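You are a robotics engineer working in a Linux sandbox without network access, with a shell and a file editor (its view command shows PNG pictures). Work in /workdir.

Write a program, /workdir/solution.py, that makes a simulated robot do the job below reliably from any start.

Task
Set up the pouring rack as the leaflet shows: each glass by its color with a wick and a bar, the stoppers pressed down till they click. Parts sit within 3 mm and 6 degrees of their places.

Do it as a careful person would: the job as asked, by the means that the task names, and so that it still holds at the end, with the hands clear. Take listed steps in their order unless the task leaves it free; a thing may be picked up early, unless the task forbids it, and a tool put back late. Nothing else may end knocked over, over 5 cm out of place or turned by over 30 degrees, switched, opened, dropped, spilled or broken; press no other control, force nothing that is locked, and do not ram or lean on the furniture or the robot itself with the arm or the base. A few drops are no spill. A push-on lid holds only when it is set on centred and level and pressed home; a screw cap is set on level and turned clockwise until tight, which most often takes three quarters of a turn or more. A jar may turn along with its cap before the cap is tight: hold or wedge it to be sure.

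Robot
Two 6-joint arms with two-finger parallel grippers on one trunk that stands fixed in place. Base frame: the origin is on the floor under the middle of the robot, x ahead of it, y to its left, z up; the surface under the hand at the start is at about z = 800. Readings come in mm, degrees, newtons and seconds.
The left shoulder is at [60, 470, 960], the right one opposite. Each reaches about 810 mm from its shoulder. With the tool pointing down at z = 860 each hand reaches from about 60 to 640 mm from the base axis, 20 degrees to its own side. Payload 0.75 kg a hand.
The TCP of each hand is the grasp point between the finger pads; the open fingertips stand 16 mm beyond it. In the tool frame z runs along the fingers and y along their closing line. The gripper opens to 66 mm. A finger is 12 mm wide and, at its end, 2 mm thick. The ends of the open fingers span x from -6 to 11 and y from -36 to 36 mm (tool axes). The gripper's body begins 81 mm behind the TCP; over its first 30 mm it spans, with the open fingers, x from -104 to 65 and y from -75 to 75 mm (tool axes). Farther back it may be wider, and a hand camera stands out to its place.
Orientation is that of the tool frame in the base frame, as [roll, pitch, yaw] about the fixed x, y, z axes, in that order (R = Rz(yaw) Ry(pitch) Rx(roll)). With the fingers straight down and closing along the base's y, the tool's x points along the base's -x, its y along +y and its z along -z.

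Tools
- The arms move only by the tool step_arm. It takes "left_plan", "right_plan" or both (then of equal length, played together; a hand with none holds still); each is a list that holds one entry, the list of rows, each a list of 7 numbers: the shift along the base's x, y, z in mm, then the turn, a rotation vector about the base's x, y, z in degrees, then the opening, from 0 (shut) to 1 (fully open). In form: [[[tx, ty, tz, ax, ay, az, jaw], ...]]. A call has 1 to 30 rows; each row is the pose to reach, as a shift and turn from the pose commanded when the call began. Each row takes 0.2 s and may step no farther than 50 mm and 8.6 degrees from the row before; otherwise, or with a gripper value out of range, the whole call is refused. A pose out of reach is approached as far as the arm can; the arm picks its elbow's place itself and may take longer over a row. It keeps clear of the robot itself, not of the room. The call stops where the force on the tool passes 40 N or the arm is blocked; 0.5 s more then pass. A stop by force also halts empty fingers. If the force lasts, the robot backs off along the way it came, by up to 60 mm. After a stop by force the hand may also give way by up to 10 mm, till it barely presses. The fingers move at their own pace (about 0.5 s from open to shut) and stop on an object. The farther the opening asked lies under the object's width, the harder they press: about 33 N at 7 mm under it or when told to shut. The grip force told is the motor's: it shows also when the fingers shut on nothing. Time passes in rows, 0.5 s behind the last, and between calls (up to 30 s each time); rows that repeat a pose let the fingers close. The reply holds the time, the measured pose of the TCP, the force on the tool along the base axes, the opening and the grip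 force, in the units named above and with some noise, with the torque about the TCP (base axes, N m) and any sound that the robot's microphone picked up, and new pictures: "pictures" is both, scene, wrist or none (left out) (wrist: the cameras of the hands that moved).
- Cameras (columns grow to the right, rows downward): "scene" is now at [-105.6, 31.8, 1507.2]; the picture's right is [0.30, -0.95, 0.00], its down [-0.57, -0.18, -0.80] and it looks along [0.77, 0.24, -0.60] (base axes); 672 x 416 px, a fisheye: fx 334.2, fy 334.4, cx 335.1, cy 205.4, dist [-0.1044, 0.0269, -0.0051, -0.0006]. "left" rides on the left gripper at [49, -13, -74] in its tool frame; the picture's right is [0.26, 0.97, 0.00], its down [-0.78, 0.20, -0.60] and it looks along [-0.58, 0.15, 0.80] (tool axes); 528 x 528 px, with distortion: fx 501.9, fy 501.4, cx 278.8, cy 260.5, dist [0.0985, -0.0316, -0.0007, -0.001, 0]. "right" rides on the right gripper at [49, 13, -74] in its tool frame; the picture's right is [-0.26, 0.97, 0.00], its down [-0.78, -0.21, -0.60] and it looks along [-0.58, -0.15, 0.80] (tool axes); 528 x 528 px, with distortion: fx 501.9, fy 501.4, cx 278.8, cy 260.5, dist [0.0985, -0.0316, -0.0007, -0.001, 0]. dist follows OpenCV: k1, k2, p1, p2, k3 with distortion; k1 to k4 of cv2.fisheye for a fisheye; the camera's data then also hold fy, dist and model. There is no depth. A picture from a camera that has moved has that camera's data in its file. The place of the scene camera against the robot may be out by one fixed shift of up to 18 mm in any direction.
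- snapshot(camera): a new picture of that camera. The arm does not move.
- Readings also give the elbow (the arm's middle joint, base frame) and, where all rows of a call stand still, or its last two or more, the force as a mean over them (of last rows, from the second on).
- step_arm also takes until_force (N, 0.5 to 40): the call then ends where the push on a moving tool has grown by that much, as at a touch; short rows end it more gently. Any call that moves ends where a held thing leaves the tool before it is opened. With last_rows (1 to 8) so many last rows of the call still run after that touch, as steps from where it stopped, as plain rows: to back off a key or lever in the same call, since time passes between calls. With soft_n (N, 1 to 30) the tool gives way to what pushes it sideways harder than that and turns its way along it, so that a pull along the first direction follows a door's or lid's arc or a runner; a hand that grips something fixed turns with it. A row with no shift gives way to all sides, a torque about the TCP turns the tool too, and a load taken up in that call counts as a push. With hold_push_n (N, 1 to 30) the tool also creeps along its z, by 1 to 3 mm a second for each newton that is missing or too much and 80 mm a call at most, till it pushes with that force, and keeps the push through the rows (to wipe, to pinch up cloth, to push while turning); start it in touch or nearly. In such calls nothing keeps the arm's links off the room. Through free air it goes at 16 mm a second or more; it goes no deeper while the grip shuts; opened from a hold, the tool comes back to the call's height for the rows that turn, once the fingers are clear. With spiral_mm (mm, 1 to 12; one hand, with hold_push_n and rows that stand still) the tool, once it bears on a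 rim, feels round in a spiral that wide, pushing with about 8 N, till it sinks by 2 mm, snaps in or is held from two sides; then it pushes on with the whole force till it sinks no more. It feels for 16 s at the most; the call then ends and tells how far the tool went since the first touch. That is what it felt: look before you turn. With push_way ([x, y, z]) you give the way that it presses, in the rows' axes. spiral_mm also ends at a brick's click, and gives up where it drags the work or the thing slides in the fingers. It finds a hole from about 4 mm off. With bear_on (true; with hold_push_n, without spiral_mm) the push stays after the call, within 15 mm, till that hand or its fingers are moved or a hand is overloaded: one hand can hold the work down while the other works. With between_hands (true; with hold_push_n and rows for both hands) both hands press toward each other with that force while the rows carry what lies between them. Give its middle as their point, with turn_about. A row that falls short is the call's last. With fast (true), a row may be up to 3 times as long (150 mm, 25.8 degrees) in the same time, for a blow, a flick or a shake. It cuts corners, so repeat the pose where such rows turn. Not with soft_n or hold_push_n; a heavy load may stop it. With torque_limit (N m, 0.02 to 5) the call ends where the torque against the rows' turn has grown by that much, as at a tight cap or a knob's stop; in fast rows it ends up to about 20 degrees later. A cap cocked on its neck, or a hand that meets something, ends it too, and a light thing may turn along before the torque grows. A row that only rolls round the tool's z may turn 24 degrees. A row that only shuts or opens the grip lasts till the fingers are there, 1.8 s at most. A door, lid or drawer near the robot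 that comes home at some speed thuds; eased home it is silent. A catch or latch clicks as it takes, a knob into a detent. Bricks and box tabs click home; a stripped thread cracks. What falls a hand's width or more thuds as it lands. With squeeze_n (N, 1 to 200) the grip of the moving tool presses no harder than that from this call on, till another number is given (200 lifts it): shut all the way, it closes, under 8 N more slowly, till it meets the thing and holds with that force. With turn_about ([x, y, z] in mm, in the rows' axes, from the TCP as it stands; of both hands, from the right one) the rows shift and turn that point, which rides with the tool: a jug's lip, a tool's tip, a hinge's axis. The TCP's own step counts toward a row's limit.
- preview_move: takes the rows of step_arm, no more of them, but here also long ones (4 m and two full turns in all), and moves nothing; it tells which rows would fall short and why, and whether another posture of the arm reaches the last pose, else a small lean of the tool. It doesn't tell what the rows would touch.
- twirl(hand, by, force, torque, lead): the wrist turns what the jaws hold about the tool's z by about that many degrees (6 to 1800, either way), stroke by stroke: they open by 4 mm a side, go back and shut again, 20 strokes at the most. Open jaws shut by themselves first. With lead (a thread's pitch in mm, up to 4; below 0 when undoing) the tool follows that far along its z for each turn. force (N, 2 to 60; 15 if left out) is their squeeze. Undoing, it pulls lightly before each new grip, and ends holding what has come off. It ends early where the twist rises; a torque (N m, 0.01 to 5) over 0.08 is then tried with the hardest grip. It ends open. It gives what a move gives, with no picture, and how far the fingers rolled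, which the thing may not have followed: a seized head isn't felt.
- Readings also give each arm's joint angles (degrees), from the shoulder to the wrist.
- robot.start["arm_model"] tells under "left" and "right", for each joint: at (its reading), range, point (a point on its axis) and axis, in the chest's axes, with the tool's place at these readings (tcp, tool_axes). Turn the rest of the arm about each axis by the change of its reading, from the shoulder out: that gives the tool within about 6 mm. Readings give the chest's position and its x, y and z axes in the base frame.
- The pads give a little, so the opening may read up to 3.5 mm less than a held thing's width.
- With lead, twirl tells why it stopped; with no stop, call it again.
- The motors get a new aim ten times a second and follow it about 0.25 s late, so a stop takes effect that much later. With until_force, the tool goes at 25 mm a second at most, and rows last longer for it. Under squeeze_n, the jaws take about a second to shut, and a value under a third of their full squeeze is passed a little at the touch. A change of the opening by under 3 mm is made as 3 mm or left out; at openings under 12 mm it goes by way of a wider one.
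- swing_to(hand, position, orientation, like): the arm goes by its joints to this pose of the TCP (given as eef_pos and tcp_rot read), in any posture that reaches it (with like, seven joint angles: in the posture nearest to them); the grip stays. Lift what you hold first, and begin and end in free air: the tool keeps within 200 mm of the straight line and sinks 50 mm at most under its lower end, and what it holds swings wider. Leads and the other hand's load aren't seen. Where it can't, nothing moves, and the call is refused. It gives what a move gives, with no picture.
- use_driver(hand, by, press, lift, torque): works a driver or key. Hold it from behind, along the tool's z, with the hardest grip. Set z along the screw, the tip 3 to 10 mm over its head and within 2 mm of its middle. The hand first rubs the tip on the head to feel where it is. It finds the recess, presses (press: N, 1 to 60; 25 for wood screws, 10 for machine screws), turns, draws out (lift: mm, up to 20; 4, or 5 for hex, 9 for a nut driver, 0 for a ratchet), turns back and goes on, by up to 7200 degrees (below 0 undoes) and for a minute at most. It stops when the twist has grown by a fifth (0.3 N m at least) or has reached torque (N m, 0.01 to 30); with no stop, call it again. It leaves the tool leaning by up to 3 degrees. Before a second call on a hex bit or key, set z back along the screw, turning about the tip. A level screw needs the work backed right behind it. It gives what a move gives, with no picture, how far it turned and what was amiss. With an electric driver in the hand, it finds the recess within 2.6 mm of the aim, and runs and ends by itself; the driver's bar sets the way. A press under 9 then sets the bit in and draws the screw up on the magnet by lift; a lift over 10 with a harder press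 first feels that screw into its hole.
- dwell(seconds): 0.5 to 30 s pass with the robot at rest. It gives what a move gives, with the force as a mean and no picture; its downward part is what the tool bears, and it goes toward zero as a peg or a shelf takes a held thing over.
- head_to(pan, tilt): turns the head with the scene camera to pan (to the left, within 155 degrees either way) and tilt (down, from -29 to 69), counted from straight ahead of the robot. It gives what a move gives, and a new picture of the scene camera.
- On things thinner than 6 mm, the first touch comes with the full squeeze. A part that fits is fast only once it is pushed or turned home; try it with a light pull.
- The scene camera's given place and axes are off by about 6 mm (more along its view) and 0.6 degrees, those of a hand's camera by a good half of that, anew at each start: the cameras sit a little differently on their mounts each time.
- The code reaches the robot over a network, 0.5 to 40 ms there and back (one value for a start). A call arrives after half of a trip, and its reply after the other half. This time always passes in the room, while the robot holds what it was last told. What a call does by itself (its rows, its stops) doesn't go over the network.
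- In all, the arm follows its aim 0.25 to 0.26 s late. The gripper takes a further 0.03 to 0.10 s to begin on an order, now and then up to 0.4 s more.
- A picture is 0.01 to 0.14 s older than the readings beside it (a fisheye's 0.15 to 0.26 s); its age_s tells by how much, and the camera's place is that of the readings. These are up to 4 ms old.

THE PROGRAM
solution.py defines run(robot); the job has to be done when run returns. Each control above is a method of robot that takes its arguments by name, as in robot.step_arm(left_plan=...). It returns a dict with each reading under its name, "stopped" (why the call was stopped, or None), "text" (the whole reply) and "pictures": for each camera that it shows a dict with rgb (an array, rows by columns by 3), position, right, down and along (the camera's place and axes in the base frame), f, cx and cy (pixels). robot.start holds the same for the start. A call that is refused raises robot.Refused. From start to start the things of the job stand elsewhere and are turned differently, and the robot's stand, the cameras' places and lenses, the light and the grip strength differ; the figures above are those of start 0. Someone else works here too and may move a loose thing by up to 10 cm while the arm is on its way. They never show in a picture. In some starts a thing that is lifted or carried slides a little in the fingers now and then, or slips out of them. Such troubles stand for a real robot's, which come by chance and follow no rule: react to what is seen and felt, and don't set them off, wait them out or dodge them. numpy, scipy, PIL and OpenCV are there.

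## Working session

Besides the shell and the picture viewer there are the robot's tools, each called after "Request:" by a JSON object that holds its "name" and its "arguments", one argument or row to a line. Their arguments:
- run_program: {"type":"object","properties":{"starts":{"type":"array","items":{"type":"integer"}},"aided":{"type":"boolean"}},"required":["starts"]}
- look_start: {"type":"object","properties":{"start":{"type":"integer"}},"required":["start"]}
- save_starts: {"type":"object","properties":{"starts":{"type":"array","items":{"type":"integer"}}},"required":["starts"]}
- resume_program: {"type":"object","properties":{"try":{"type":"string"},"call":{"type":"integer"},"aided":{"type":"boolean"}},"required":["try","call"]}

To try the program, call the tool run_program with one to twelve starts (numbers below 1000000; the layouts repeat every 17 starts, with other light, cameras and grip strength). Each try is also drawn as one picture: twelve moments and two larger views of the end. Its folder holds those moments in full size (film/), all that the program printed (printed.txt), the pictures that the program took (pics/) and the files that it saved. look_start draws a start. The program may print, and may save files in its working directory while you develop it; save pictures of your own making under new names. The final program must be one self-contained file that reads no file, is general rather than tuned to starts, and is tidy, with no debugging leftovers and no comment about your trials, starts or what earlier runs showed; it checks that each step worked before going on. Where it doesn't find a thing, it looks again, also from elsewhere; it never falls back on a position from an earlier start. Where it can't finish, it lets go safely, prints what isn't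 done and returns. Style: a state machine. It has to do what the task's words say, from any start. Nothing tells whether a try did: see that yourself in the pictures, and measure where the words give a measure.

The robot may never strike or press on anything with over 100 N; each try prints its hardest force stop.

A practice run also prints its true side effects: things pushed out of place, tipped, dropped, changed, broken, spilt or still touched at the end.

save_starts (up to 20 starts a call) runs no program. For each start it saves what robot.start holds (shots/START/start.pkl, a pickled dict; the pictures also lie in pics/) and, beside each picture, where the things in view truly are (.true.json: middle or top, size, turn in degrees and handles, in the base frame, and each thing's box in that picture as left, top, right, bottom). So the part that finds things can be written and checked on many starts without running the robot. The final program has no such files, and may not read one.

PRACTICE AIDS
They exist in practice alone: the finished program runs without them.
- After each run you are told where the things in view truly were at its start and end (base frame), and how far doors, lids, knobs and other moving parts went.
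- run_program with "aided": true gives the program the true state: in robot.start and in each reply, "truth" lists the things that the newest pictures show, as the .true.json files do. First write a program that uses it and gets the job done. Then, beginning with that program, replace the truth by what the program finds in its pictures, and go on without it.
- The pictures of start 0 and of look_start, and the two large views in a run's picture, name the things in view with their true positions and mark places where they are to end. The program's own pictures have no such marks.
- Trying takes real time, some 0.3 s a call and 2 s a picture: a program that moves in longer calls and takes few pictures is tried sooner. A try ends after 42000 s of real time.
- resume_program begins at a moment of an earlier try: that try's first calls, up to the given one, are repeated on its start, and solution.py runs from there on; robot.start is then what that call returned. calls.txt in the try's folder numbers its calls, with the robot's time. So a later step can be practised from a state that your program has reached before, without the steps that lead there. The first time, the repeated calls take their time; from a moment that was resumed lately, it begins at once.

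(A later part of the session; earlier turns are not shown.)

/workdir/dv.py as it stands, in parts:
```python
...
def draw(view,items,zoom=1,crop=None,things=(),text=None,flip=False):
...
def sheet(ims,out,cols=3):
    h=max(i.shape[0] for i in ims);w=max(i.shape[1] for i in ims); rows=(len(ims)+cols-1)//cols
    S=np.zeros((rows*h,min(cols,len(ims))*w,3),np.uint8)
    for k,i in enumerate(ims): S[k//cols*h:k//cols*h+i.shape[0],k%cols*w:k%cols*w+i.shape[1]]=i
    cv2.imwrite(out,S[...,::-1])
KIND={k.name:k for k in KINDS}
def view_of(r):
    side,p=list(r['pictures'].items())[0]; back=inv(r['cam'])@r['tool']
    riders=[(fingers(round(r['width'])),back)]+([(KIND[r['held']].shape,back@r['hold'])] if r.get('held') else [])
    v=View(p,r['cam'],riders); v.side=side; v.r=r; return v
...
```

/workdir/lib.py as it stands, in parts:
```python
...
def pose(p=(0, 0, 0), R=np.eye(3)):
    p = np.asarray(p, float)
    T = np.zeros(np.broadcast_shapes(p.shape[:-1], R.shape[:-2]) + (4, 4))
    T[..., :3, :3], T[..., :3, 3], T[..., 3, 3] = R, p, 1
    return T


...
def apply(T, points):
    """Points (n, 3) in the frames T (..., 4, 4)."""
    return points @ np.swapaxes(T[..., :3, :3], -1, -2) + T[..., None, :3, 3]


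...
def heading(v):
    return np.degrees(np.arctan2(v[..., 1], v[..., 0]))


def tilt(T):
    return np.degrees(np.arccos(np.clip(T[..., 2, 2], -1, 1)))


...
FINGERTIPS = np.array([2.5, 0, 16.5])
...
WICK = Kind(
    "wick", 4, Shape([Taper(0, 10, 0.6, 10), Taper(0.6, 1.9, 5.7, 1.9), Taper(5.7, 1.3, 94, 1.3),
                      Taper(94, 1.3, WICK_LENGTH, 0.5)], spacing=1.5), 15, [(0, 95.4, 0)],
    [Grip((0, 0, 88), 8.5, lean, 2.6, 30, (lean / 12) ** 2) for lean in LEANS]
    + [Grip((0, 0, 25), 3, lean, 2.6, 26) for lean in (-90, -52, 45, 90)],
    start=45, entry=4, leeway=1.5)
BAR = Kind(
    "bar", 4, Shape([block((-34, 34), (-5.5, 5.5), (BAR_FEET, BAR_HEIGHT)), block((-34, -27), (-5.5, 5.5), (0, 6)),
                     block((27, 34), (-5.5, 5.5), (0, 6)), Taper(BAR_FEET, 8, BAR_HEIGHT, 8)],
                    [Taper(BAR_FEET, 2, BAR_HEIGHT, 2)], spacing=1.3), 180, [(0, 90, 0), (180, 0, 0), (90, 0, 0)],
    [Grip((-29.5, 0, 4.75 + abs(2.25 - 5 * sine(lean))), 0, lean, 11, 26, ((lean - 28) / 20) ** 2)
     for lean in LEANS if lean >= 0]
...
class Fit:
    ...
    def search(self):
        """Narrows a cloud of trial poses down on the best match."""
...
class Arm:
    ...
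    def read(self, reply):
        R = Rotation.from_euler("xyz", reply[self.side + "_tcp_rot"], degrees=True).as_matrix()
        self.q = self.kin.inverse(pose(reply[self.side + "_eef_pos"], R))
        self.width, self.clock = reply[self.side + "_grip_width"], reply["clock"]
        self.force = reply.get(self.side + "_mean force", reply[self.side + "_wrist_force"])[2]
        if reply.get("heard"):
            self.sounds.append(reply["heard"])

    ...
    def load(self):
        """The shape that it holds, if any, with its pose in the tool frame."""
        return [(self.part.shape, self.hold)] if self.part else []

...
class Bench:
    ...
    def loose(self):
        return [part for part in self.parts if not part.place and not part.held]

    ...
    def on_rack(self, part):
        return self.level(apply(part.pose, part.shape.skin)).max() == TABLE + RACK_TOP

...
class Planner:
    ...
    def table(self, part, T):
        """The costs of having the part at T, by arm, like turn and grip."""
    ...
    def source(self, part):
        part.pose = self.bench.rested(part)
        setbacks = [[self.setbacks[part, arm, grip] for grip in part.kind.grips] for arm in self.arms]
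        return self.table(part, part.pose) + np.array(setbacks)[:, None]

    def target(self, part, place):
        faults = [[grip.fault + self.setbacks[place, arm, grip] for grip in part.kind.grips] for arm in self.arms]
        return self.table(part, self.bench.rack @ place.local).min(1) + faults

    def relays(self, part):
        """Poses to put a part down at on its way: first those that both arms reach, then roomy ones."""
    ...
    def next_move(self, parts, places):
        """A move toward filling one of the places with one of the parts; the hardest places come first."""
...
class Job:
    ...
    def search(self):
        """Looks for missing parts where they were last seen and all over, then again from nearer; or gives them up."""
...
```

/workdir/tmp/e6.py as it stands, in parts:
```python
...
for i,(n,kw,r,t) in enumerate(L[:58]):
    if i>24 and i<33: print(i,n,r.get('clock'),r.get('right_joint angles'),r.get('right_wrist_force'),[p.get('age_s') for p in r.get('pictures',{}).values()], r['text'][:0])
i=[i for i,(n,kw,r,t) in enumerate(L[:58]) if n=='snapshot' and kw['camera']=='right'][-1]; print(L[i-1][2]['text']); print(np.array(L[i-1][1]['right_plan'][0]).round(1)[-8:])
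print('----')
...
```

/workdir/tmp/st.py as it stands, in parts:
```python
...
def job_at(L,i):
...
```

```bash
cd /workdir && sed -n '/^locate@547/,/^locate@627/p' runs/023_start28/trace.txt | cut -c1-170 | grep -v 'fit stopper\|fit marker'; OMP_NUM_THREADS=1 python3 tmp/v.py 023_start28 572-613 4 380
```

```text
locate@547 bar right lean 12 from [ 446. -275.  814.] tilt 2.0 to bar of the teal seat
     fit bar 2 0.52/0.00 [0.6 -0.4 -0.7 0.7 -0.7 2.6]
     fit bar 1 0.92/0.92 [1.5 0.9 -0.6 2.1 -0.0 -0.0]
     fit bar 2 0.51/0.00 [1.0 -0.9 -1.8 0.6 -0.9 2.7]
     fit bar 2 0.46/0.00 [-0.4 0.3 0.5 -0.0 -0.5 0.2]
     fit bar 2 0.32/0.32 [-0.6 1.5 6.5 -2.5 -4.8 -2.6]
     fit bar 2 0.32/0.31 [-0.1 -0.5 0.2 -1.2 -1.1 -1.1]
     fit bar 2 0.33/0.32 [3.5 1.7 -0.4 -0.9 -1.8 -1.1]
     fit bar 2 0.35/0.33 [0.4 0.1 -0.4 -1.1 -0.6 -1.0]
     fit bar 2 0.32/0.31 [-1.5 3.0 7.5 -2.0 -4.6 -2.1]
     fit bar 2 0.32/0.29 [-0.1 0.2 0.1 -0.5 -0.6 -0.4]
     fit bar 2 0.33/0.32 [4.5 1.4 0.8 -2.7 4.7 -3.2]
     fit bar 2 0.34/0.33 [0.2 1.5 -0.2 -0.2 0.4 -0.2]
     fit bar 2 0.17/0.00 [-1.7 1.1 0.1 -1.3 1.8 1.0]
     fit bar 2 0.19/0.00 [1.1 -0.4 0.8 2.6 0.5 0.6]
     fit bar 2 0.37/0.30 [-1.7 2.6 1.1 0.3 3.8 0.2]
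     fit bar 2 0.37/0.29 [-0.1 0.8 0.1 -0.2 0.0 -0.2]
     fit bar 2 0.30/0.27 [-0.7 -3.2 5.1 3.0 3.1 0.3]
     fit bar 2 0.31/0.27 [-0.2 0.0 0.2 0.3 0.2 0.3]
     fit bar 2 0.33/0.30 [1.3 -3.9 1.5 -1.8 5.8 -2.3]
     fit bar 2 0.35/0.31 [-0.1 0.1 0.1 -0.0 0.6 -0.0]
     fit bar 2 0.30/0.20 [-3.6 -0.2 2.7 0.8 5.0 0.8]
     fit bar 2 0.32/0.24 [-0.9 0.4 0.9 -1.6 1.2 -1.7]
     fit bar 2 0.32/0.32 [1.3 -2.9 -1.5 3.2 -1.2 0.2]
     fit bar 2 0.29/0.28 [-0.1 -1.5 0.1 0.5 0.2 0.3]
     fit bar 2 0.51/0.00 [1.0 -0.9 -1.8 0.6 -0.9 2.7]
     fit bar 2 0.46/0.00 [-0.4 0.3 0.5 -0.0 -0.5 0.2]
     fit bar 2 0.35/0.00 [-0.4 -1.3 3.5 -1.2 0.0 -0.1]
     fit bar 2 0.35/0.00 [0.0 0.0 0.1 -0.0 0.1 -0.0]
     fit bar 2 0.14/0.00 [-1.4 -6.6 1.4 -7.0 2.2 -3.5]
     fit bar 2 0.24/0.02 [-0.7 -1.2 -1.3 -0.8 3.5 2.0]
     fit bar 2 0.17/0.03 [-3.0 0.6 4.2 4.9 -3.6 -1.7]
     fit bar 2 0.15/0.03 [0.3 -0.3 0.2 0.6 -0.8 -0.9]
     fit bar 2 0.34/0.27 [3.7 0.1 -3.4 -3.3 9.7 -4.4]
     fit bar 2 0.32/0.26 [0.2 1.4 -0.2 -0.5 0.6 -0.5]
     fit bar 2 0.36/0.30 [-1.5 1.3 -1.1 -1.1 11.8 -1.6]
     fit bar 2 0.36/0.27 [-0.0 0.4 0.1 -1.1 1.6 -1.3]
     fit bar 2 0.52/0.44 [4.5 2.3 -0.4 -0.1 -25.1 -0.2]
     fit bar 2 0.56/0.44 [-0.1 0.2 0.2 -0.4 -0.8 -0.4]
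     fit bar 2 0.43/0.34 [-7.8 3.6 5.5 -0.0 13.4 -0.2]
     fit bar 2 0.46/0.38 [-0.8 0.1 0.6 -2.7 1.6 -2.9]
     fit bar 2 0.14/0.08 [4.0 2.7 1.0 -6.2 10.6 -3.1]
     fit bar 2 0.14/0.08 [-0.0 -0.0 -0.0 -0.9 -0.0 -3.0]
     fit bar 2 0.10/0.04 [-3.6 -0.9 2.2 -11.7 -10.3 0.4]
     fit bar 2 0.23/0.03 [0.5 0.9 -0.3 -8.7 0.6 0.7]
     fit bar 2 0.27/0.10 [-7.0 1.1 -0.5 4.2 -3.2 -0.8]
     fit bar 2 0.25/0.08 [0.1 -0.1 -0.9 0.4 0.2 0.6]
     fit bar 2 0.27/0.14 [-0.8 7.6 4.5 2.4 2.8 -4.5]
     fit bar 2 0.28/0.17 [0.5 0.1 -0.6 0.2 2.6 1.2]
     fit bar 2 0.32/0.29 [2.9 0.2 7.3 1.0 8.2 -0.7]
     fit bar 2 0.34/0.31 [-0.1 0.0 0.2 -0.1 0.9 -0.1]
     fit bar 2 0.34/0.29 [4.2 2.0 4.0 -3.2 -3.7 -3.4]
     fit bar 2 0.35/0.30 [0.0 -0.0 -0.1 -0.2 -0.2 -0.1]
     fit bar 2 0.22/0.07 [-0.3 -2.0 -4.0 -6.3 4.4 -0.6]
     fit bar 2 0.18/0.04 [0.4 0.9 0.1 1.0 0.1 -2.2]
     fit bar 2 0.22/0.07 [-1.5 -0.2 3.1 3.6 -3.9 -4.4]
     fit bar 2 0.16/0.05 [0.0 -0.1 -1.1 1.0 -0.8 4.0]
     fit bar 2 0.21/0.12 [-6.3 0.2 3.8 5.6 -0.4 2.4]
     fit bar 2 0.22/0.14 [-0.8 -0.5 0.1 -1.2 1.9 1.8]
     fit bar 2 0.53/0.45 [10.8 -3.2 -0.2 -0.5 -25.2 -0.5]
     fit bar 2 0.56/0.43 [0.0 0.0 0.1 -0.4 -0.7 -0.4]
     fit bar 2 0.33/0.14 [-2.5 -0.6 1.0 4.7 0.3 -0.8]
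     fit bar 2 0.26/0.12 [0.3 -0.1 -0.1 0.2 1.0 -0.2]
     fit bar 2 0.12/0.00 [-9.6 -3.1 0.6 1.5 -1.5 -0.5]
     fit bar 2 0.10/0.00 [-0.2 0.8 -0.1 -0.5 -0.5 2.7]
     fit bar 2 0.16/0.00 [0.7 1.2 1.6 -3.9 0.1 1.7]
     fit bar 2 0.18/0.00 [1.0 -1.0 -0.4 0.9 1.4 0.1]
     fit bar 2 0.36/0.32 [2.4 2.4 3.1 0.1 12.8 -0.1]
     fit bar 2 0.35/0.30 [-0.1 0.0 0.1 -0.0 0.3 -0.0]
     fit bar 2 0.35/0.29 [1.2 1.4 8.2 -1.3 8.2 -2.8]
     fit bar 2 0.35/0.30 [0.0 0.3 -0.0 -0.1 1.1 -0.1]
     fit bar 2 0.31/0.25 [2.1 -3.1 5.9 -1.8 -4.3 -1.9]
     fit bar 2 0.30/0.24 [0.1 0.9 0.0 -0.2 0.7 -0.2]
     fit bar 2 0.36/0.32 [3.6 -1.6 1.3 2.3 11.0 1.9]
     fit bar 2 0.34/0.30 [0.0 -0.4 -0.0 -0.2 0.2 -0.3]
     fit bar 2 0.34/0.34 [0.3 0.5 9.1 -2.1 6.0 -2.6]
     fit bar 2 0.35/0.35 [-0.2 0.1 0.4 0.1 1.7 -0.0]
     fit bar 2 0.32/0.31 [7.2 -0.8 1.6 2.6 0.9 0.9]
     fit bar 2 0.32/0.30 [0.1 -0.0 -0.1 0.2 0.3 0.2]
choose@555
search@555
choose@571
locate@571 bar right lean 0 from [ 470. -317.  814.] tilt 4.0 to bar of the purple seat
     fit bar 2 0.86/0.81 [1.1 -0.1 -0.6 3.0 0.0 -0.1]
pick@576
     fit bar 1 0.99/0.99 [-0.4 0.2 0.1 -1.5 0.4 -0.1]
   close_in off [0.4 -0.2 -0.1] rot [0.0 -0.2 0.2] F 1.31 q [16. 34. 85.  4. 63. 16.]
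   hold@586 [-0.7 0.0 -0.2 0.0 0.3 0.2] w 9.7 
carry@586
   hold@589 [-0.7 -0.0 -0.3 -0.0 0.3 0.2] w 9.7 
   hold@591 [-0.7 0.0 -0.3 0.0 0.5 0.1] w 9.7 
     fit glass 2 0.98/0.96 [0.3 -0.1 0.1 0.0 -0.1 -0.0]
     fit wick 2 0.69/0.69 [0.2 -0.5 0.1 0.0 0.2 0.0]
thread@591
   close_in off [-0.0 -0.9 -0.2] rot [0.2 -0.0 0.3] F 1.79 q [ 48.  22.  82.   5.  77. 139.]
   hold@597 [-0.7 -0.0 -0.2 0.0 0.3 0.2] w 9.7 
   lower off [0.4 -0.1 -0.1] dF -0.1
slide@600
   close_in off [0.7 0.0 0.1] rot [0.1 -0.0 0.2] F 1.72 q [ 49.  24.  86.   5.  71. 139.]
   lower off [0.1 -0.7 0.4] dF 2.4
seat@606
release@606
verify@608
     fit bar 2 0.37/0.33 [2.7 1.4 2.7 5.0 -2.6 -8.7]
TROUBLE verify 613 the bar of the purple seat is not seen in its place
recover@613
choose@614
search@614
   cpu 9
choose@627
locate@627 bar right lean 24 from [ 472. -195.  818.] tilt 2.0 to bar of the purple seat
```

View /workdir/tmp/a.png

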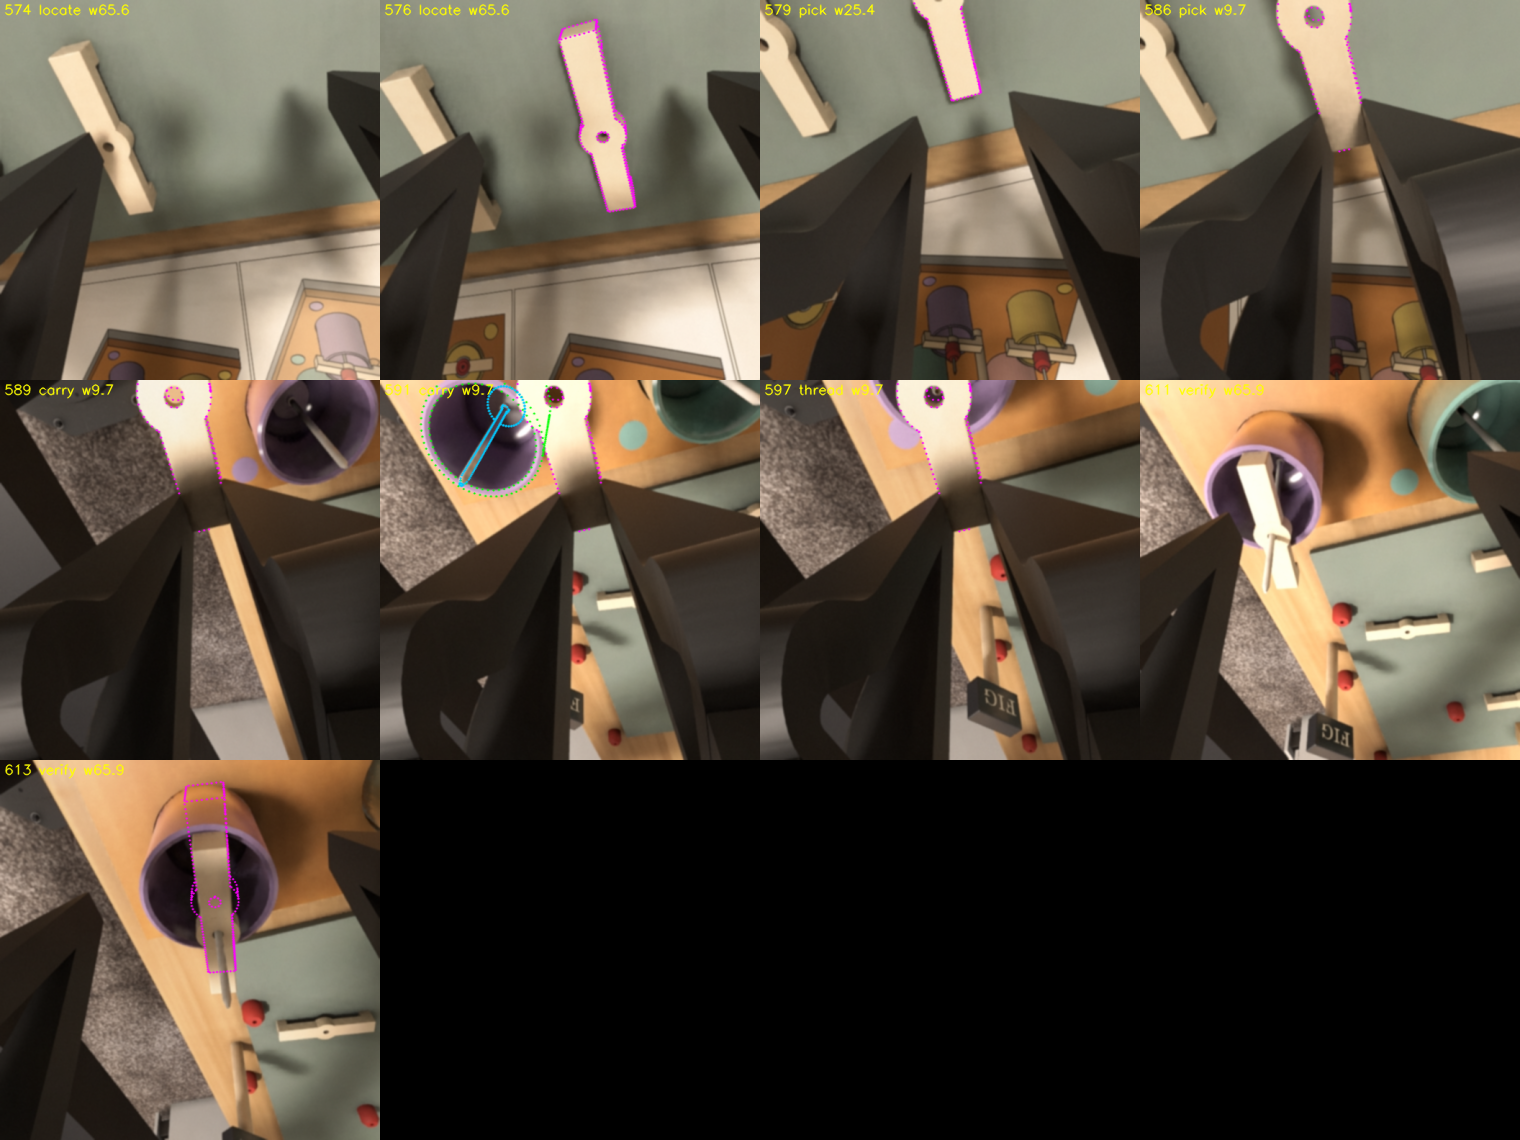

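```bash
cd /workdir/tmp && cat mv.py t1.py; OMP_NUM_THREADS=1 python3 mv.py 023_start28 600 613; python3 - <<'E'
from st import *
L=load('023_start28')
for i in range(603,611):
    n,kw,r,t=L[i]
    print(i,n,t,[np.round(x,2).tolist() for x in kw.get('right_plan',[[]])[0]],r.get('right_grip_width'),r.get('text','')[:100].replace('\n',' '))
E
```

```text
import sys; sys.path.insert(0,'/workdir'); sys.path.insert(0,'/workdir/tmp')
from dv import *
def show(L,a,b):
    prev={}
    for i,(n,kw,r,t) in enumerate(L[:b+1]):
        if n!='step_arm': continue
        s=r['side']; j=np.array(r[s+'_joint angles'])[[0,1,3,4,5,6]]*([-1,1,1,-1,1,-1] if s=='left' else 1); rows=np.array(kw[s+'_plan'][0])
        if i>=a: print(i,t[:4],len(rows),'cmd',rows[-1,:6].round(1),'got',(r['tool']-prev[s][0])[:3,3].round(1),'dq',(j-prev[s][1]).round(1),'F',np.round(r[s+'_wrist_force'],1),np.round(r.get(s+'_mean force',[0,0,0])[2],1),'z %.1f'%r['tool'][2,3],r.get('heard') or '',r['stopped'] or '')
        prev[s]=r['tool'],j
if __name__=='__main__':
    np.set_printoptions(precision=1)
    L=load(sys.argv[1])
    for a,b in zip(sys.argv[2::2],sys.argv[3::2]): show(L,int(a),int(b)); print()
"""t1.py RUN name a b: truth changes of things"""
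from st import *
L=load(sys.argv[1]); prev=[]
for i,(n,kw,r,t) in enumerate(L):
    if 'truth' in r and int(sys.argv[3])<=i<=int(sys.argv[4]):
        for x in r['truth']:
            if sys.argv[2] in x['name']:
                c=np.array(x['centre'])
                if not any(norm(c-p)<2.5 for p in prev): print(i,t,x['name'],c,'tilt',x.get('tilt'),'yaw',x.get('yaw'))
                prev.append(c)
600 thre 3 cmd [ 0.2 -0.9 -4.   0.   0.   0. ] got [-0.4 -0.6 -3.9] dq [ 0.   0.1  0.6  0.  -0.6 -0.1] F [0.6 0.4 1.3] 1.7 z 930.8  
601 slid 5 cmd [  0.7   0.4 -16.3  -0.1  -0.   -0.7] got [  1.1  -0.3 -16.7] dq [-0.1  1.   1.7  0.  -2.9 -0.1] F [-0.8  0.8  2. ] 1.7 z 914.1  
602 slid 3 cmd [-1.1  1.1 -4.1  0.   0.   0. ] got [-0.6 -0.3 -3.2] dq [ 0.   0.1  0.5  0.  -0.5  0.2] F [0.4 0.6 1.8] 1.8 z 911.0  
603 slid 3 cmd [-0.3  1.1 -3.6  0.   0.   0. ] got [ 0.2  0.6 -3.2] dq [ 0.   0.3  0.2  0.  -0.5  0. ] F [ 1.  -0.2  1.5] 1.6 z 907.8  
604 slid 3 cmd [-0.6  0.5 -2.2  0.   0.   0. ] got [-1.3  0.4 -2.3] dq [ 0.2  0.1  0.3  0.  -0.5  0.1] F [ 0.5 -0.2  2.6] 1.7 z 905.5  
605 slid 3 cmd [ 1.2 -0.4 -3.2  0.   0.   0. ] got [ 0.3  0.3 -3.2] dq [ 0.   0.3  0.3  0.  -0.5  0. ] F [1.2 1.1 0.6] 1.4 z 902.2  
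606 slid 3 cmd [ 1.  -0.7 -3.2  0.   0.   0. ] got [ 0.4  0.4 -3.6] dq [ 0.   0.3  0.1  0.  -0.4  0. ] F [ 0.3 -0.4  5.2] 4.1 z 898.6  
607 rele 3 cmd [0. 0. 0. 0. 0. 0.] got [-0.3  0.3 -1.1] dq [ 0.   0.1  0.   0.2  0.  -0.1] F [-1.  -0.4  4.3] 3.6 z 897.6  
608 rele 7 cmd [ 1.   0.8 57.8  1.3 -0.9  0.5] got [-0.5 -1.2 44. ] dq [-0.1 -2.5 -4.8 -0.1  7.8  0.2] F [-0.1 -0.5 -2. ] -2.4 z 941.6  
609 veri 3 cmd [0. 0. 0. 0. 0. 0.] got [-0.1  0.2  0.5] dq [0. 0. 0. 0. 0. 0.] F [ 0.5  0.4 -2.8] -2.1 z 942.1  
610 veri 8 cmd [46.3 41.8 -0.9 -0.5  0.1  1. ] got [44.  43.9  8.1] dq [ -0.5  12.8 -22.9  -0.1   9.6  -0.7] F [-5.4 -5.5 -1.8] -1.4 z 950.2  
612 veri 6 cmd [-45.2   1.5 -18.6   0.4  -0.4  -1.2] got [-38.    1.  -27.7] dq [ 3.5 -4.8 13.6 -0.2 -9.4  4. ] F [ 4.8  5.1 -0.2] 0.2 z 922.5  

603 step_arm slide [[-0.31, 1.08, -3.59, 0.0, 0.0, 0.0, 0.0], [-0.31, 1.08, -3.59, 0.0, 0.0, 0.0, 0.0], [-0.31, 1.08, -3.59, 0.0, 0.0, 0.0, 0.0]] 9.7 clock: 1077.4 left_eef_pos: [243.6, 431.9, 1100.4] left_tcp_rot: [178.7, 0.1, -177.9] left_wrist_for
604 step_arm slide [[-0.57, 0.49, -2.2, 0.0, 0.0, 0.0, 0.0], [-0.57, 0.49, -2.2, 0.0, 0.0, 0.0, 0.0], [-0.57, 0.49, -2.2, 0.0, 0.0, 0.0, 0.0]] 9.7 clock: 1078.5 left_eef_pos: [243.6, 431.9, 1100.4] left_tcp_rot: [178.7, 0.1, -177.9] left_wrist_for
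605 step_arm slide [[1.24, -0.37, -3.2, 0.0, 0.0, 0.0, 0.0], [1.24, -0.37, -3.2, 0.0, 0.0, 0.0, 0.0], [1.24, -0.37, -3.2, 0.0, 0.0, 0.0, 0.0]] 9.7 clock: 1079.7 left_eef_pos: [243.6, 431.9, 1100.4] left_tcp_rot: [178.7, 0.1, -177.9] left_wrist_for
606 step_arm slide [[0.99, -0.68, -3.22, 0.0, 0.0, 0.0, 0.0], [0.99, -0.68, -3.22, 0.0, 0.0, 0.0, 0.0], [0.99, -0.68, -3.22, 0.0, 0.0, 0.0, 0.0]] 9.7 clock: 1080.8 left_eef_pos: [243.6, 431.9, 1100.4] left_tcp_rot: [178.7, 0.1, -177.9] left_wrist_for
607 step_arm release [[0.0, 0.0, 0.0, 0.0, 0.0, 0.0, 0.39], [0.0, 0.0, 0.0, 0.0, 0.0, 0.0, 0.39], [0.0, 0.0, 0.0, 0.0, 0.0, 0.0, 0.39]] 25.9 clock: 1082.2 left_eef_pos: [243.6, 431.9, 1100.4] left_tcp_rot: [178.7, 0.1, -177.9] left_wrist_for
608 step_arm release [[1.83, 2.08, 21.72, 1.17, -0.98, 0.12, 0.39], [1.61, 1.78, 30.74, 1.2, -0.96, 0.22, 0.39], [1.39, 1.47, 39.77, 1.22, -0.95, 0.32, 0.39], [1.17, 1.15, 48.79, 1.24, -0.93, 0.42, 0.39], [0.95, 0.82, 57.81, 1.26, -0.92, 0.53, 0.39], [0.95, 0.82, 57.81, 1.26, -0.92, 0.53, 0.39], [0.95, 0.82, 57.81, 1.26, -0.92, 0.53, 0.39]] 25.9 clock: 1084.1 left_eef_pos: [243.6, 431.9, 1100.4] left_tcp_rot: [178.7, 0.1, -177.9] left_wrist_for
609 step_arm verify [[0.0, 0.0, 0.0, 0.0, 0.0, 0.0, 1.0], [0.0, 0.0, 0.0, 0.0, 0.0, 0.0, 1.0], [0.0, 0.0, 0.0, 0.0, 0.0, 0.0, 1.0]] 65.9 clock: 1085.5 left_eef_pos: [243.6, 431.9, 1100.4] left_tcp_rot: [178.7, 0.1, -177.9] left_wrist_for
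610 step_arm verify [[3.58, 3.08, -8.64, -0.86, 0.75, 0.13, 1.0], [12.73, 11.73, -6.38, -0.77, 0.62, 0.37, 1.0], [24.65, 22.72, -3.89, -0.67, 0.46, 0.57, 1.0], [35.86, 32.75, -2.08, -0.58, 0.29, 0.77, 1.0], [43.6, 39.47, -1.18, -0.52, 0.16, 0.91, 1.0], [46.34, 41.8, -0.94, -0.5, 0.11, 0.96, 1.0], [46.34, 41.8, -0.94, -0.5, 0.11, 0.96, 1.0], [46.34, 41.8, -0.94, -0.5, 0.11, 0.96, 1.0]] 65.9 clock: 1087.7 left_eef_pos: [243.6, 431.9, 1100.4] left_tcp_rot: [178.7, 0.1, -177.9] left_wrist_for
```

```bash
cd /workdir/tmp && cat > rel.py <<'E'
"""rel.py KIND RUNS: force before release, sinking at release, and verify's error"""
from st import *
import re
rows=[]
for run in sys.argv[2:]:
    L=load(run); T=open(f'/workdir/runs/{run}/trace.txt').read().split('\n'); kind=None
    for k,l in enumerate(T):
        if l.startswith('locate'): kind=sys.argv[1] in l; lean=re.search(r'lean (-?\d+)',l)[1]
        if 'close_in' in l: F0=float(re.search(r'F (\S+)',l)[1])
        if 'lower off' in l: low=np.array(re.search(r'\[(.*?)\]',l)[1].split(),float)
        if l.startswith('release') and kind and T[k+1].startswith('verify'):
            i=int(l.split('@')[1]); s=L[i][2]['side']; v=[x for x in T[k:k+6] if 'fit '+sys.argv[1] in x]
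            if not v: continue
            v=np.array(re.search(r'\[(.*?)\]',v[0])[1].split(),float)
            F=[L[j][2][s+'_mean force'][2] for j in (i,i+1)]
            rows.append([int(run[-2:].strip('t')),i,int(lean),F0,*F,(L[i+1][2]['tool']-L[i][2]['tool'])[2,3],low[2],norm(v[:2]+low[:2])])
rows=np.array(rows); np.set_printoptions(precision=1)
print('start call lean F0 Fbefore Fafter dz offz slip'); print(rows[np.argsort(-rows[:,4])][:16]); print(len(rows),np.median(rows,0)); print(rows[np.argsort(-rows[:,8])][:6]); print(Counter(rows[:,2].tolist()))
E
OMP_NUM_THREADS=1 python3 rel.py bar $(ls ../runs | grep -E '^02[13]')
```

```text
start call lean F0 Fbefore Fafter dz offz slip
[[  40.   503.     0.     0.4    4.6    2.2   -2.1   -2.8    0.7]
 [  35.   585.    42.     2.     4.5   -0.6   -0.4   -1.2    0.1]
 [  33.   515.     0.     1.4    4.3    2.    -0.6   -0.5    0.3]
 [  28.   606.     0.     1.7    4.1    3.6   -1.1    0.4    2.9]
 [  38.   569.     0.     1.9    4.1    2.2   -1.9   -0.8    0.2]
 [  22.   518.    24.     2.1    4.     2.5   -0.7   -3.2    0.6]
 [  32.   618.    12.     1.5    4.     0.7   -0.1   -0.7    0.8]
 [  34.   594.    35.     1.8    3.7    1.7   -3.4   -1.4    0.3]
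 [  35.   448.    12.     1.9    3.5   -0.1    0.1   -0.9    0.9]
 [  26.   557.    12.     1.1    3.4    1.7   -1.8   -0.3    0.6]
 [  24.   650.    24.     1.8    3.4    1.4   -2.1   -0.8    0.5]
 [  33.   556.    12.     1.3    3.3    2.    -0.8   -0.3    0.1]
 [  28.  1046.    24.     1.3    3.3    1.5   -1.3   -0.1    0.2]
 [  20.   462.    12.     2.     3.3    1.5   -2.6    0.     0.2]
 [  24.   606.    12.     1.4    3.3    2.1   -0.9   -0.4    0.1]
 [  20.   591.    24.     2.     3.3    1.6   -1.9   -0.8    0.3]]
97 [ 29.  569.   12.    1.6   2.1   1.4  -1.2  -0.6   0.4]
[[ 28.  606.    0.    1.7   4.1   3.6  -1.1   0.4   2.9]
 [ 29.  613.   12.    1.8   1.3   0.9  -0.2  -0.3   1.5]
 [ 20.  548.   24.    0.3   2.7   1.5  -1.9  -2.2   1.3]
 [ 33.  532.   12.    1.8   3.1   1.6  -3.4  -1.6   1.2]
 [ 47.  464.   12.    1.9   0.7   1.1  -0.1  -0.8   1.1]
 [ 27.  488.   12.    0.    2.1   0.5   0.1   0.3   0.9]]
Counter({12.0: 36, 24.0: 34, 0.0: 17, 35.0: 8, 42.0: 2})
```

```bash
cd /workdir/tmp && python3 - <<'E'
from st import *
L=load('023_start28')
for i in (591,597,611,613):
    r=L[i][2]; print(i,'tool',r['tool'][:3,3],r['tool'][:3,0],[(x['name'][:6],x['centre'],x['tilt'],x['yaw']) for x in r['truth'] if norm(np.subtract(x['centre'][:2],[351,-83]))<30])
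for i in range(603,609): r=L[i][2]; print(i,r['right_wrist_force'],r.get('right_mean force'),r['right_wrist_torque'],r['right_grasp_force'],r['right_grip_width'],apply(r['tool'],FINGERTIPS[None])[0])
print([ (n,T[:3,3]) for n,T,m in L[591][2]['fits']])
ims=[draw(view_of(L[i][2]),[],3,(c,110)) for i,c in ((597,(250,90)),(611,(180,190)),(613,(290,210)))]
sheet(ims,'a.png')
E
```

```text
591 tool [381.08 -89.14 962.78] [ 0.04  1.   -0.01] [('votive', [351.0, -84.0, 871.0], 0, 142.0), ('purple', [351.0, -83.0, 849.0], 0, 87.0)]
597 tool [ 338.09 -110.53  941.8 ] [ 0.04  1.   -0.01] [('votive', [351.0, -84.0, 871.0], 0, 142.0), ('wick b', [352.0, -83.0, 925.0], 0, -93.0), ('purple', [351.0, -83.0, 849.0], 0, 87.0)]
611 tool [380.69 -66.84 950.23] [ 0.04  1.   -0.01] [('votive', [351.0, -92.0, 872.0], 10, 142.0), ('wick b', [351.0, -95.0, 883.0], 7, -102.0), ('purple', [351.0, -83.0, 849.0], 0, 86.0)]
613 tool [342.67 -65.82 922.53] [ 0.05  1.   -0.  ] [('votive', [351.0, -92.0, 872.0], 10, 142.0), ('wick b', [351.0, -95.0, 883.0], 7, -102.0), ('purple', [351.0, -83.0, 849.0], 0, 86.0)]
603 [1.0, -0.2, 1.5] [0.45, 0.11, 1.61] [-0.04, 0.02, 0.03] 33.0 9.7 [ 338.48 -108.81  891.24]
604 [0.5, -0.2, 2.6] [0.43, 0.09, 1.72] [-0.06, 0.02, 0.07] 32.5 9.7 [ 337.16 -108.39  888.94]
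605 [1.2, 1.1, 0.6] [0.39, 0.01, 1.44] [-0.04, 0.05, 0.01] 32.7 9.7 [ 337.42 -108.08  885.74]
606 [0.3, -0.4, 5.2] [0.4, -0.04, 4.09] [0.01, 0.04, 0.03] 33.3 9.7 [ 337.78 -107.66  882.14]
607 [-1.0, -0.4, 4.3] [-0.72, -0.87, 3.59] [0.03, -0.11, -0.03] 0.3 25.9 [ 337.41 -107.4   881.08]
608 [-0.1, -0.5, -2.0] [0.51, 0.45, -2.36] [0.06, -0.04, 0.04] 0.1 25.9 [ 336.8  -108.69  925.08]
[('glass', array([339.32, -79.43, 816.31])), ('wick', array([339.37, -80.25, 822.94]))]
```

View /workdir/tmp/a.png

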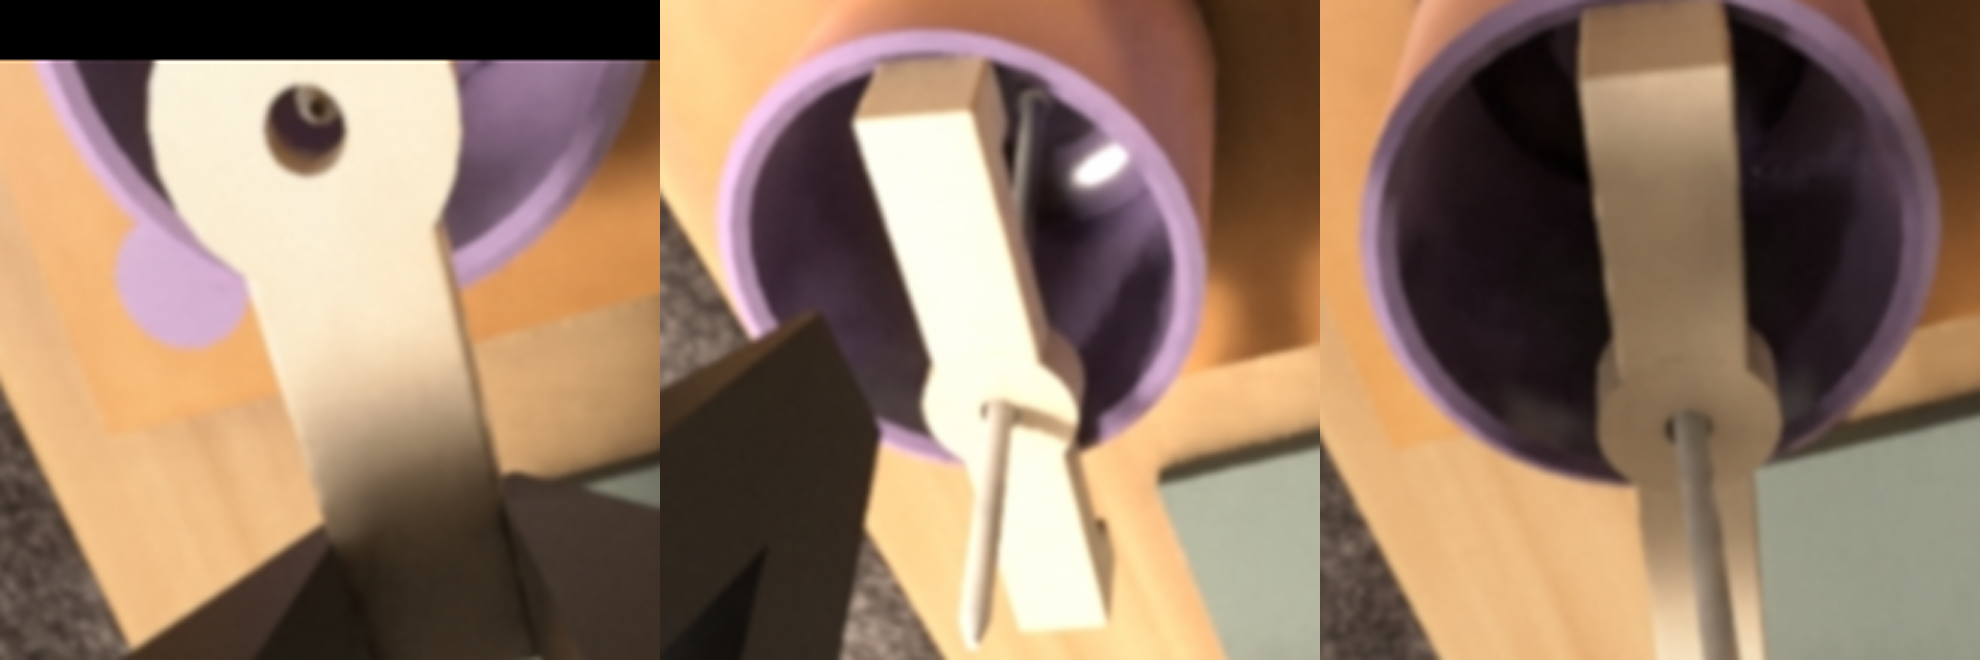

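```bash
cd /workdir/tmp && export OMP_NUM_THREADS=1; cat p1.py; python3 - <<'E'
from st import *
L=load('023_start28'); J=job_at(L,627)
for p in J.bench.parts:
    if p.kind in(BAR,WICK): print(p,p.centre,tilt(p.pose).round(),heading(p.pose[:3,0]).round(),bool(p.place),J.bench.on_rack(p))
p=[p for p in J.bench.loose() if J.bench.on_rack(p)][0]
s=J.planner.source(p); print(np.isfinite(s).sum()); print(s[1])
E
grep -n "^locate\|^TROUBLE\|^search\|^audit\|^put_down\|^let_go" ../runs/023_start28/trace.txt | sed -n '16,60p' | cut -d: -f2 | cut -c1-110
```

```text
from st import *
for run in sys.argv[1:]:
    L=load(run); J=job_at(L,len(L)-1); b=J.bench; P=J.planner
    places=next(filter(None,([p for p in st if not p.part] for st in J.steps)))
    print(run,[str(p) for p in places],b.missing(),'rack',b.rack[:3,3])
    for p in b.loose(): print('   ',p,p.pose[:3,3].round(),'tilt',tilt(p.pose).round(),'yaw',heading(p.pose[:3,0]).round())
    for p in b.loose():
        if p.kind is places[0].kind:
            s=P.source(p); print(' source',s.min(1).round(1))
            for pl in places: print(' target',P.target(p,pl).round(1))
            for T in P.relays(p): print('   relay',T[:3,3],round(tilt(T)),P.table(p,T).min((1,2)).round(1))
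bar [ 472.17 -195.14  817.67] 2.0 -1.0 False False
bar [ 468.46 -376.25  813.59] 1.0 -1.0 False False
wick [339.37 -80.13 872.44] 0.0 -48.0 True True
wick [343.52  15.18 872.77] 0.0 -18.0 True True
wick [436.25 -83.4  872.91] 0.0 12.0 True True
wick [439.66  11.42 871.72] 0.0 132.0 True True
bar [ 380.39 -247.61  814.07] 0.0 172.0 False False
bar [ 261.37 -230.95  799.48] 21.0 89.0 False False
locate@627 bar right lean 24 from [ 472. -195.  818.] tilt 2.0 to bar of the purple seat
TROUBLE thread 656 the bar does not go on the wick
TROUBLE thread 671 the bar does not go on the wick
TROUBLE thread 686 the bar does not go on the wick
TROUBLE thread 701 the bar does not go on the wick
put_down@702
locate@711 bar right lean 12 from [ 468. -376.  814.] tilt 1.0 to bar of the purple seat
TROUBLE seat 758 the bar stops 10 mm above its place
put_down@760
locate@773 bar right lean 12 from [ 479. -290.  814.] tilt 0.0 to bar of the purple seat
search@781
locate@795 bar right lean 12 from [ 486. -379.  814.] tilt 1.0 to bar of the purple seat
TROUBLE seat 828 the bar stops 12 mm above its place
TROUBLE seat 855 the bar stops 11 mm above its place
TROUBLE seat 876 the bar stops 13 mm above its place
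TROUBLE seat 902 the bar stops 11 mm above its place
put_down@903
locate@915 bar right lean 24 from [ 479. -290.  815.] tilt 1.0 to bar of the teal seat
locate@965 bar right lean 24 from [ 480. -369.  814.] tilt 0.0 to bar of the yellow seat
locate@1011 bar right lean 24 from [ 380. -247.  814.] tilt 3.0 to bar of the pink seat
locate@1053 marker right lean 8 from [ 309. -266.  849.] tilt 0.0 to [ 480. -230.  808.]
locate@1079 bar right lean 0 from [ 261. -231.  809.] tilt 21.0 to bar of the purple seat
search@1084
locate@1095 stopper right lean -15 from [ 333. -218.  816.] tilt 1.0 to [ 410. -220.  808.]
locate@1122 bar right lean 0 from [ 262. -273.  807.] tilt 17.0 to bar of the purple seat
search@1127
locate@1136 stopper right lean 0 from [ 304. -474.  807.] tilt 3.0 to [ 480. -380.  808.]
locate@1160 bar right lean 0 from [ 262. -333.  807.] tilt 18.0 to bar of the purple seat
search@1165
locate@1174 stopper right lean -15 from [ 404. -384.  815.] tilt 2.0 to [ 490. -300.  808.]
locate@1197 bar right lean 0 from [ 261. -355.  807.] tilt 17.0 to bar of the purple seat
search@1202
locate@1212 stopper right lean 0 from [ 479. -380.  816.] tilt 0.0 to [ 370. -450.  808.]
locate@1238 bar right lean 0 from [ 262. -486.  808.] tilt 18.0 to bar of the purple seat
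search@1244
locate@1309 stopper right lean -48 from [ 408. -220.  815.] tilt 0.0 to [340. 120. 808.]
locate@1334 bar left lean 24 from [263. 221. 808.] tilt 17.0 to bar of the purple seat
locate@1341 stopper left lean 12 from [340. 119. 815.] tilt 0.0 to [450. 290. 808.]
locate@1366 bar left lean 12 from [263. 224. 807.] tilt 16.0 to bar of the purple seat
search@1372
locate@1443 bar left lean 0 from [263. 206. 804.] tilt 17.0 to [360. 210. 808.]
search@1449
locate@1518 bar left lean 0 from [264. 210. 806.] tilt 17.0 to [360. 210. 808.]
locate@1524 stopper left lean 12 from [450. 291. 815.] tilt 2.0 to [410. 220. 808.]
locate@1548 bar left lean 12 from [263. 212. 807.] tilt 18.0 to bar of the purple seatTraceback (most recent call last):
  File "<stdin>", line 5, in <module>
IndexError: list index out of range
```

```bash
cd /workdir/tmp && export OMP_NUM_THREADS=1; python3 - <<'E'
from st import *
np.set_printoptions(precision=1)
L=load('023_start29')
for i in (329,355,382,406):
    J=job_at(L,i); P=J.planner; b=J.bench
    places=[p for p in J.steps[1] if not p.part]; parts=[p for p in b.loose() if p.kind is WICK]
    m=P.next_move(parts,places); print(i,'rack',b.rack[:2,3],'move',m.part.centre,m.arm.side,m.to[:3,3],m.place)
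    if i==329:
        for pl in places: print('  target',pl.seat,P.target(parts[0],pl)[:,:9].round(1).tolist())
    print('  source',P.source(m.part).min(1)[:,:9].round(1).tolist())
    if i in(329,355):
        for T in P.relays(m.part): print('     relay',T[:3,3],P.table(m.part,T).min(1)[:,1:6].round(1).tolist())
E
sed -n '/^locate@406/,/^recover@445/p' ../runs/023_start29/trace.txt | cut -c1-150
```

```text
329 rack [460.6 -39.4] move [395.8 139.3 857.8] left [430.  80. 800.] None
  target teal [[16.2, inf, inf, inf, inf, inf, inf, 13.0, 18.9], [16.1, 6.3, 1.8, inf, 1.3, 4.1, 8.6, 12.3, 18.9]]
  target purple [[16.1, 6.5, inf, inf, inf, 5.3, 8.7, 12.4, 18.9], [16.1, 6.3, 1.6, 0.1, 1.1, 4.1, 8.6, 12.3, 18.9]]
  target yellow [[16.1, 6.3, 1.7, inf, 1.2, 4.1, 8.6, 12.3, 18.9], [16.1, 6.3, 1.8, inf, 1.4, 4.1, 8.6, 12.3, 18.9]]
  source [[0.1, 0.1, 0.1, 0.1, 0.1, 0.1, 0.1, 0.1, 0.1], [0.2, inf, inf, inf, inf, inf, 1.3, 0.3, 0.2]]
     relay [370. 120. 808.] [[0.1, 0.1, 0.1, 0.1, 0.1], [0.6, inf, inf, inf, inf]]
     relay [410. 120. 808.] [[0.1, 0.1, 0.1, 0.1, 0.1], [inf, inf, inf, inf, inf]]
     relay [430.  80. 800.] [[0.1, 0.1, 0.1, 0.1, 0.1], [0.3, inf, inf, inf, 2.1]]
     relay [390. 150. 808.] [[0.1, 0.1, 0.1, 0.1, 0.1], [inf, inf, inf, inf, inf]]
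     relay [480. 400. 808.] [[0.1, 0.1, 0.0, 0.1, 0.1], [inf, inf, inf, inf, inf]]
     relay [500. 370. 808.] [[0.1, 0.1, 0.1, 0.1, 0.1], [inf, inf, inf, inf, inf]]
     relay [510. 330. 808.] [[0.1, 0.1, 0.1, 0.1, 0.1], [inf, inf, inf, inf, inf]]
     relay [510. 290. 808.] [[0.1, 0.1, 0.1, 0.1, 0.1], [inf, inf, inf, inf, inf]]
355 rack [460.6 -39.4] move [385.  295.3 858.5] left [370. 120. 808.] None
  source [[0.1, 0.1, 0.1, 0.1, 0.1, 0.1, 0.1, 0.1, 0.1], [inf, inf, inf, inf, inf, inf, inf, inf, inf]]
     relay [370. 120. 808.] [[0.1, 0.1, 0.1, 0.1, 0.1], [0.6, inf, inf, inf, inf]]
     relay [400. 140. 808.] [[0.1, 0.1, 0.1, 0.1, 0.1], [inf, inf, inf, inf, inf]]
     relay [370. 160. 808.] [[0.1, 0.1, 0.0, 0.1, 0.1], [inf, inf, inf, inf, inf]]
     relay [430. 120. 808.] [[0.1, 0.1, 0.1, 0.1, 0.1], [inf, inf, inf, inf, inf]]
     relay [470. 340. 808.] [[0.1, 0.1, 0.1, 0.1, 0.1], [inf, inf, inf, inf, inf]]
     relay [480. 380. 808.] [[0.1, 0.1, 0.0, 0.1, 0.1], [inf, inf, inf, inf, inf]]
     relay [490. 310. 808.] [[0.1, 0.1, 0.0, 0.1, 0.1], [inf, inf, inf, inf, inf]]
     relay [510. 360. 808.] [[0.1, 0.1, 0.1, 0.1, 0.1], [inf, inf, inf, inf, inf]]
382 rack [460.6 -39.4] move [390.4 216.9 858.6] left [410. 120. 808.] None
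  source [[0.1, 0.1, 0.1, 0.1, 0.1, 0.1, 0.1, 0.1, 0.1], [inf, inf, inf, inf, inf, inf, inf, inf, inf]]
406 rack [460.6 -39.4] move [369.7 120.2 859.6] right [510.7 -85.2 823. ] wick of the teal seat
  source [[0.1, 0.1, 0.1, 0.1, 0.1, 0.1, 0.1, 0.1, 0.1], [0.1, 0.4, inf, inf, inf, inf, 0.2, 0.1, 0.1]]
locate@406 wick right lean -30 from [370. 120. 860.] tilt 1.0 to wick of the teal seat
     fit wick 2 0.75/0.74 [-2.6 -1.0 2.7 -0.2 1.1 -0.0]
     fit wick 2 0.83/0.82 [2.5 0.9 -1.3 0.7 0.6 -0.0]
     fit wick 2 0.75/0.74 [-1.8 -1.6 1.1 -0.4 -0.0 -0.0]
pick@413
     fit wick 1 0.76/0.76 [-0.1 -0.2 0.0 0.2 0.2 -0.0]
   close_in off [0.8 0.7 -0.6] rot [-0.6 -0.2 -0.2] F -0.69 q [64. 47. 50. -2. 52.  6.]
   hold@423 [0.3 0.4 1.1 -0.3 -0.4 0.4] w 1.3 
carry@423
   hold@426 [0.4 0.3 1.0 -0.3 -0.4 0.4] w 1.3 
   hold@428 [0.4 0.3 1.0 -0.3 -0.3 0.4] w 1.3 
     fit glass 2 0.92/0.89 [0.1 0.1 -0.2 0.0 0.0 0.0]
insert@428
   close_in off [-0.0 0.2 -0.5] rot [0.1 0.2 0.3] F 2.03 q [ 46.  31.  76. -17.  48.  38.]
   hold@434 [0.3 0.4 1.1 -0.2 -0.3 0.3] w 1.6 
   lower off [-3.4 -1.5 -4.3] dF 4.7
seat@436
   hold@438 [0.3 0.3 1.0 -0.1 -0.1 0.1] w 1.6 
release@438
verify@440
     fit wick 2 0.28/0.17 [-0.3 -8.3 0.2 10.3 0.9 -0.0]
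TROUBLE verify 445 the wick of the teal seat is not seen in its place
recover@445
```

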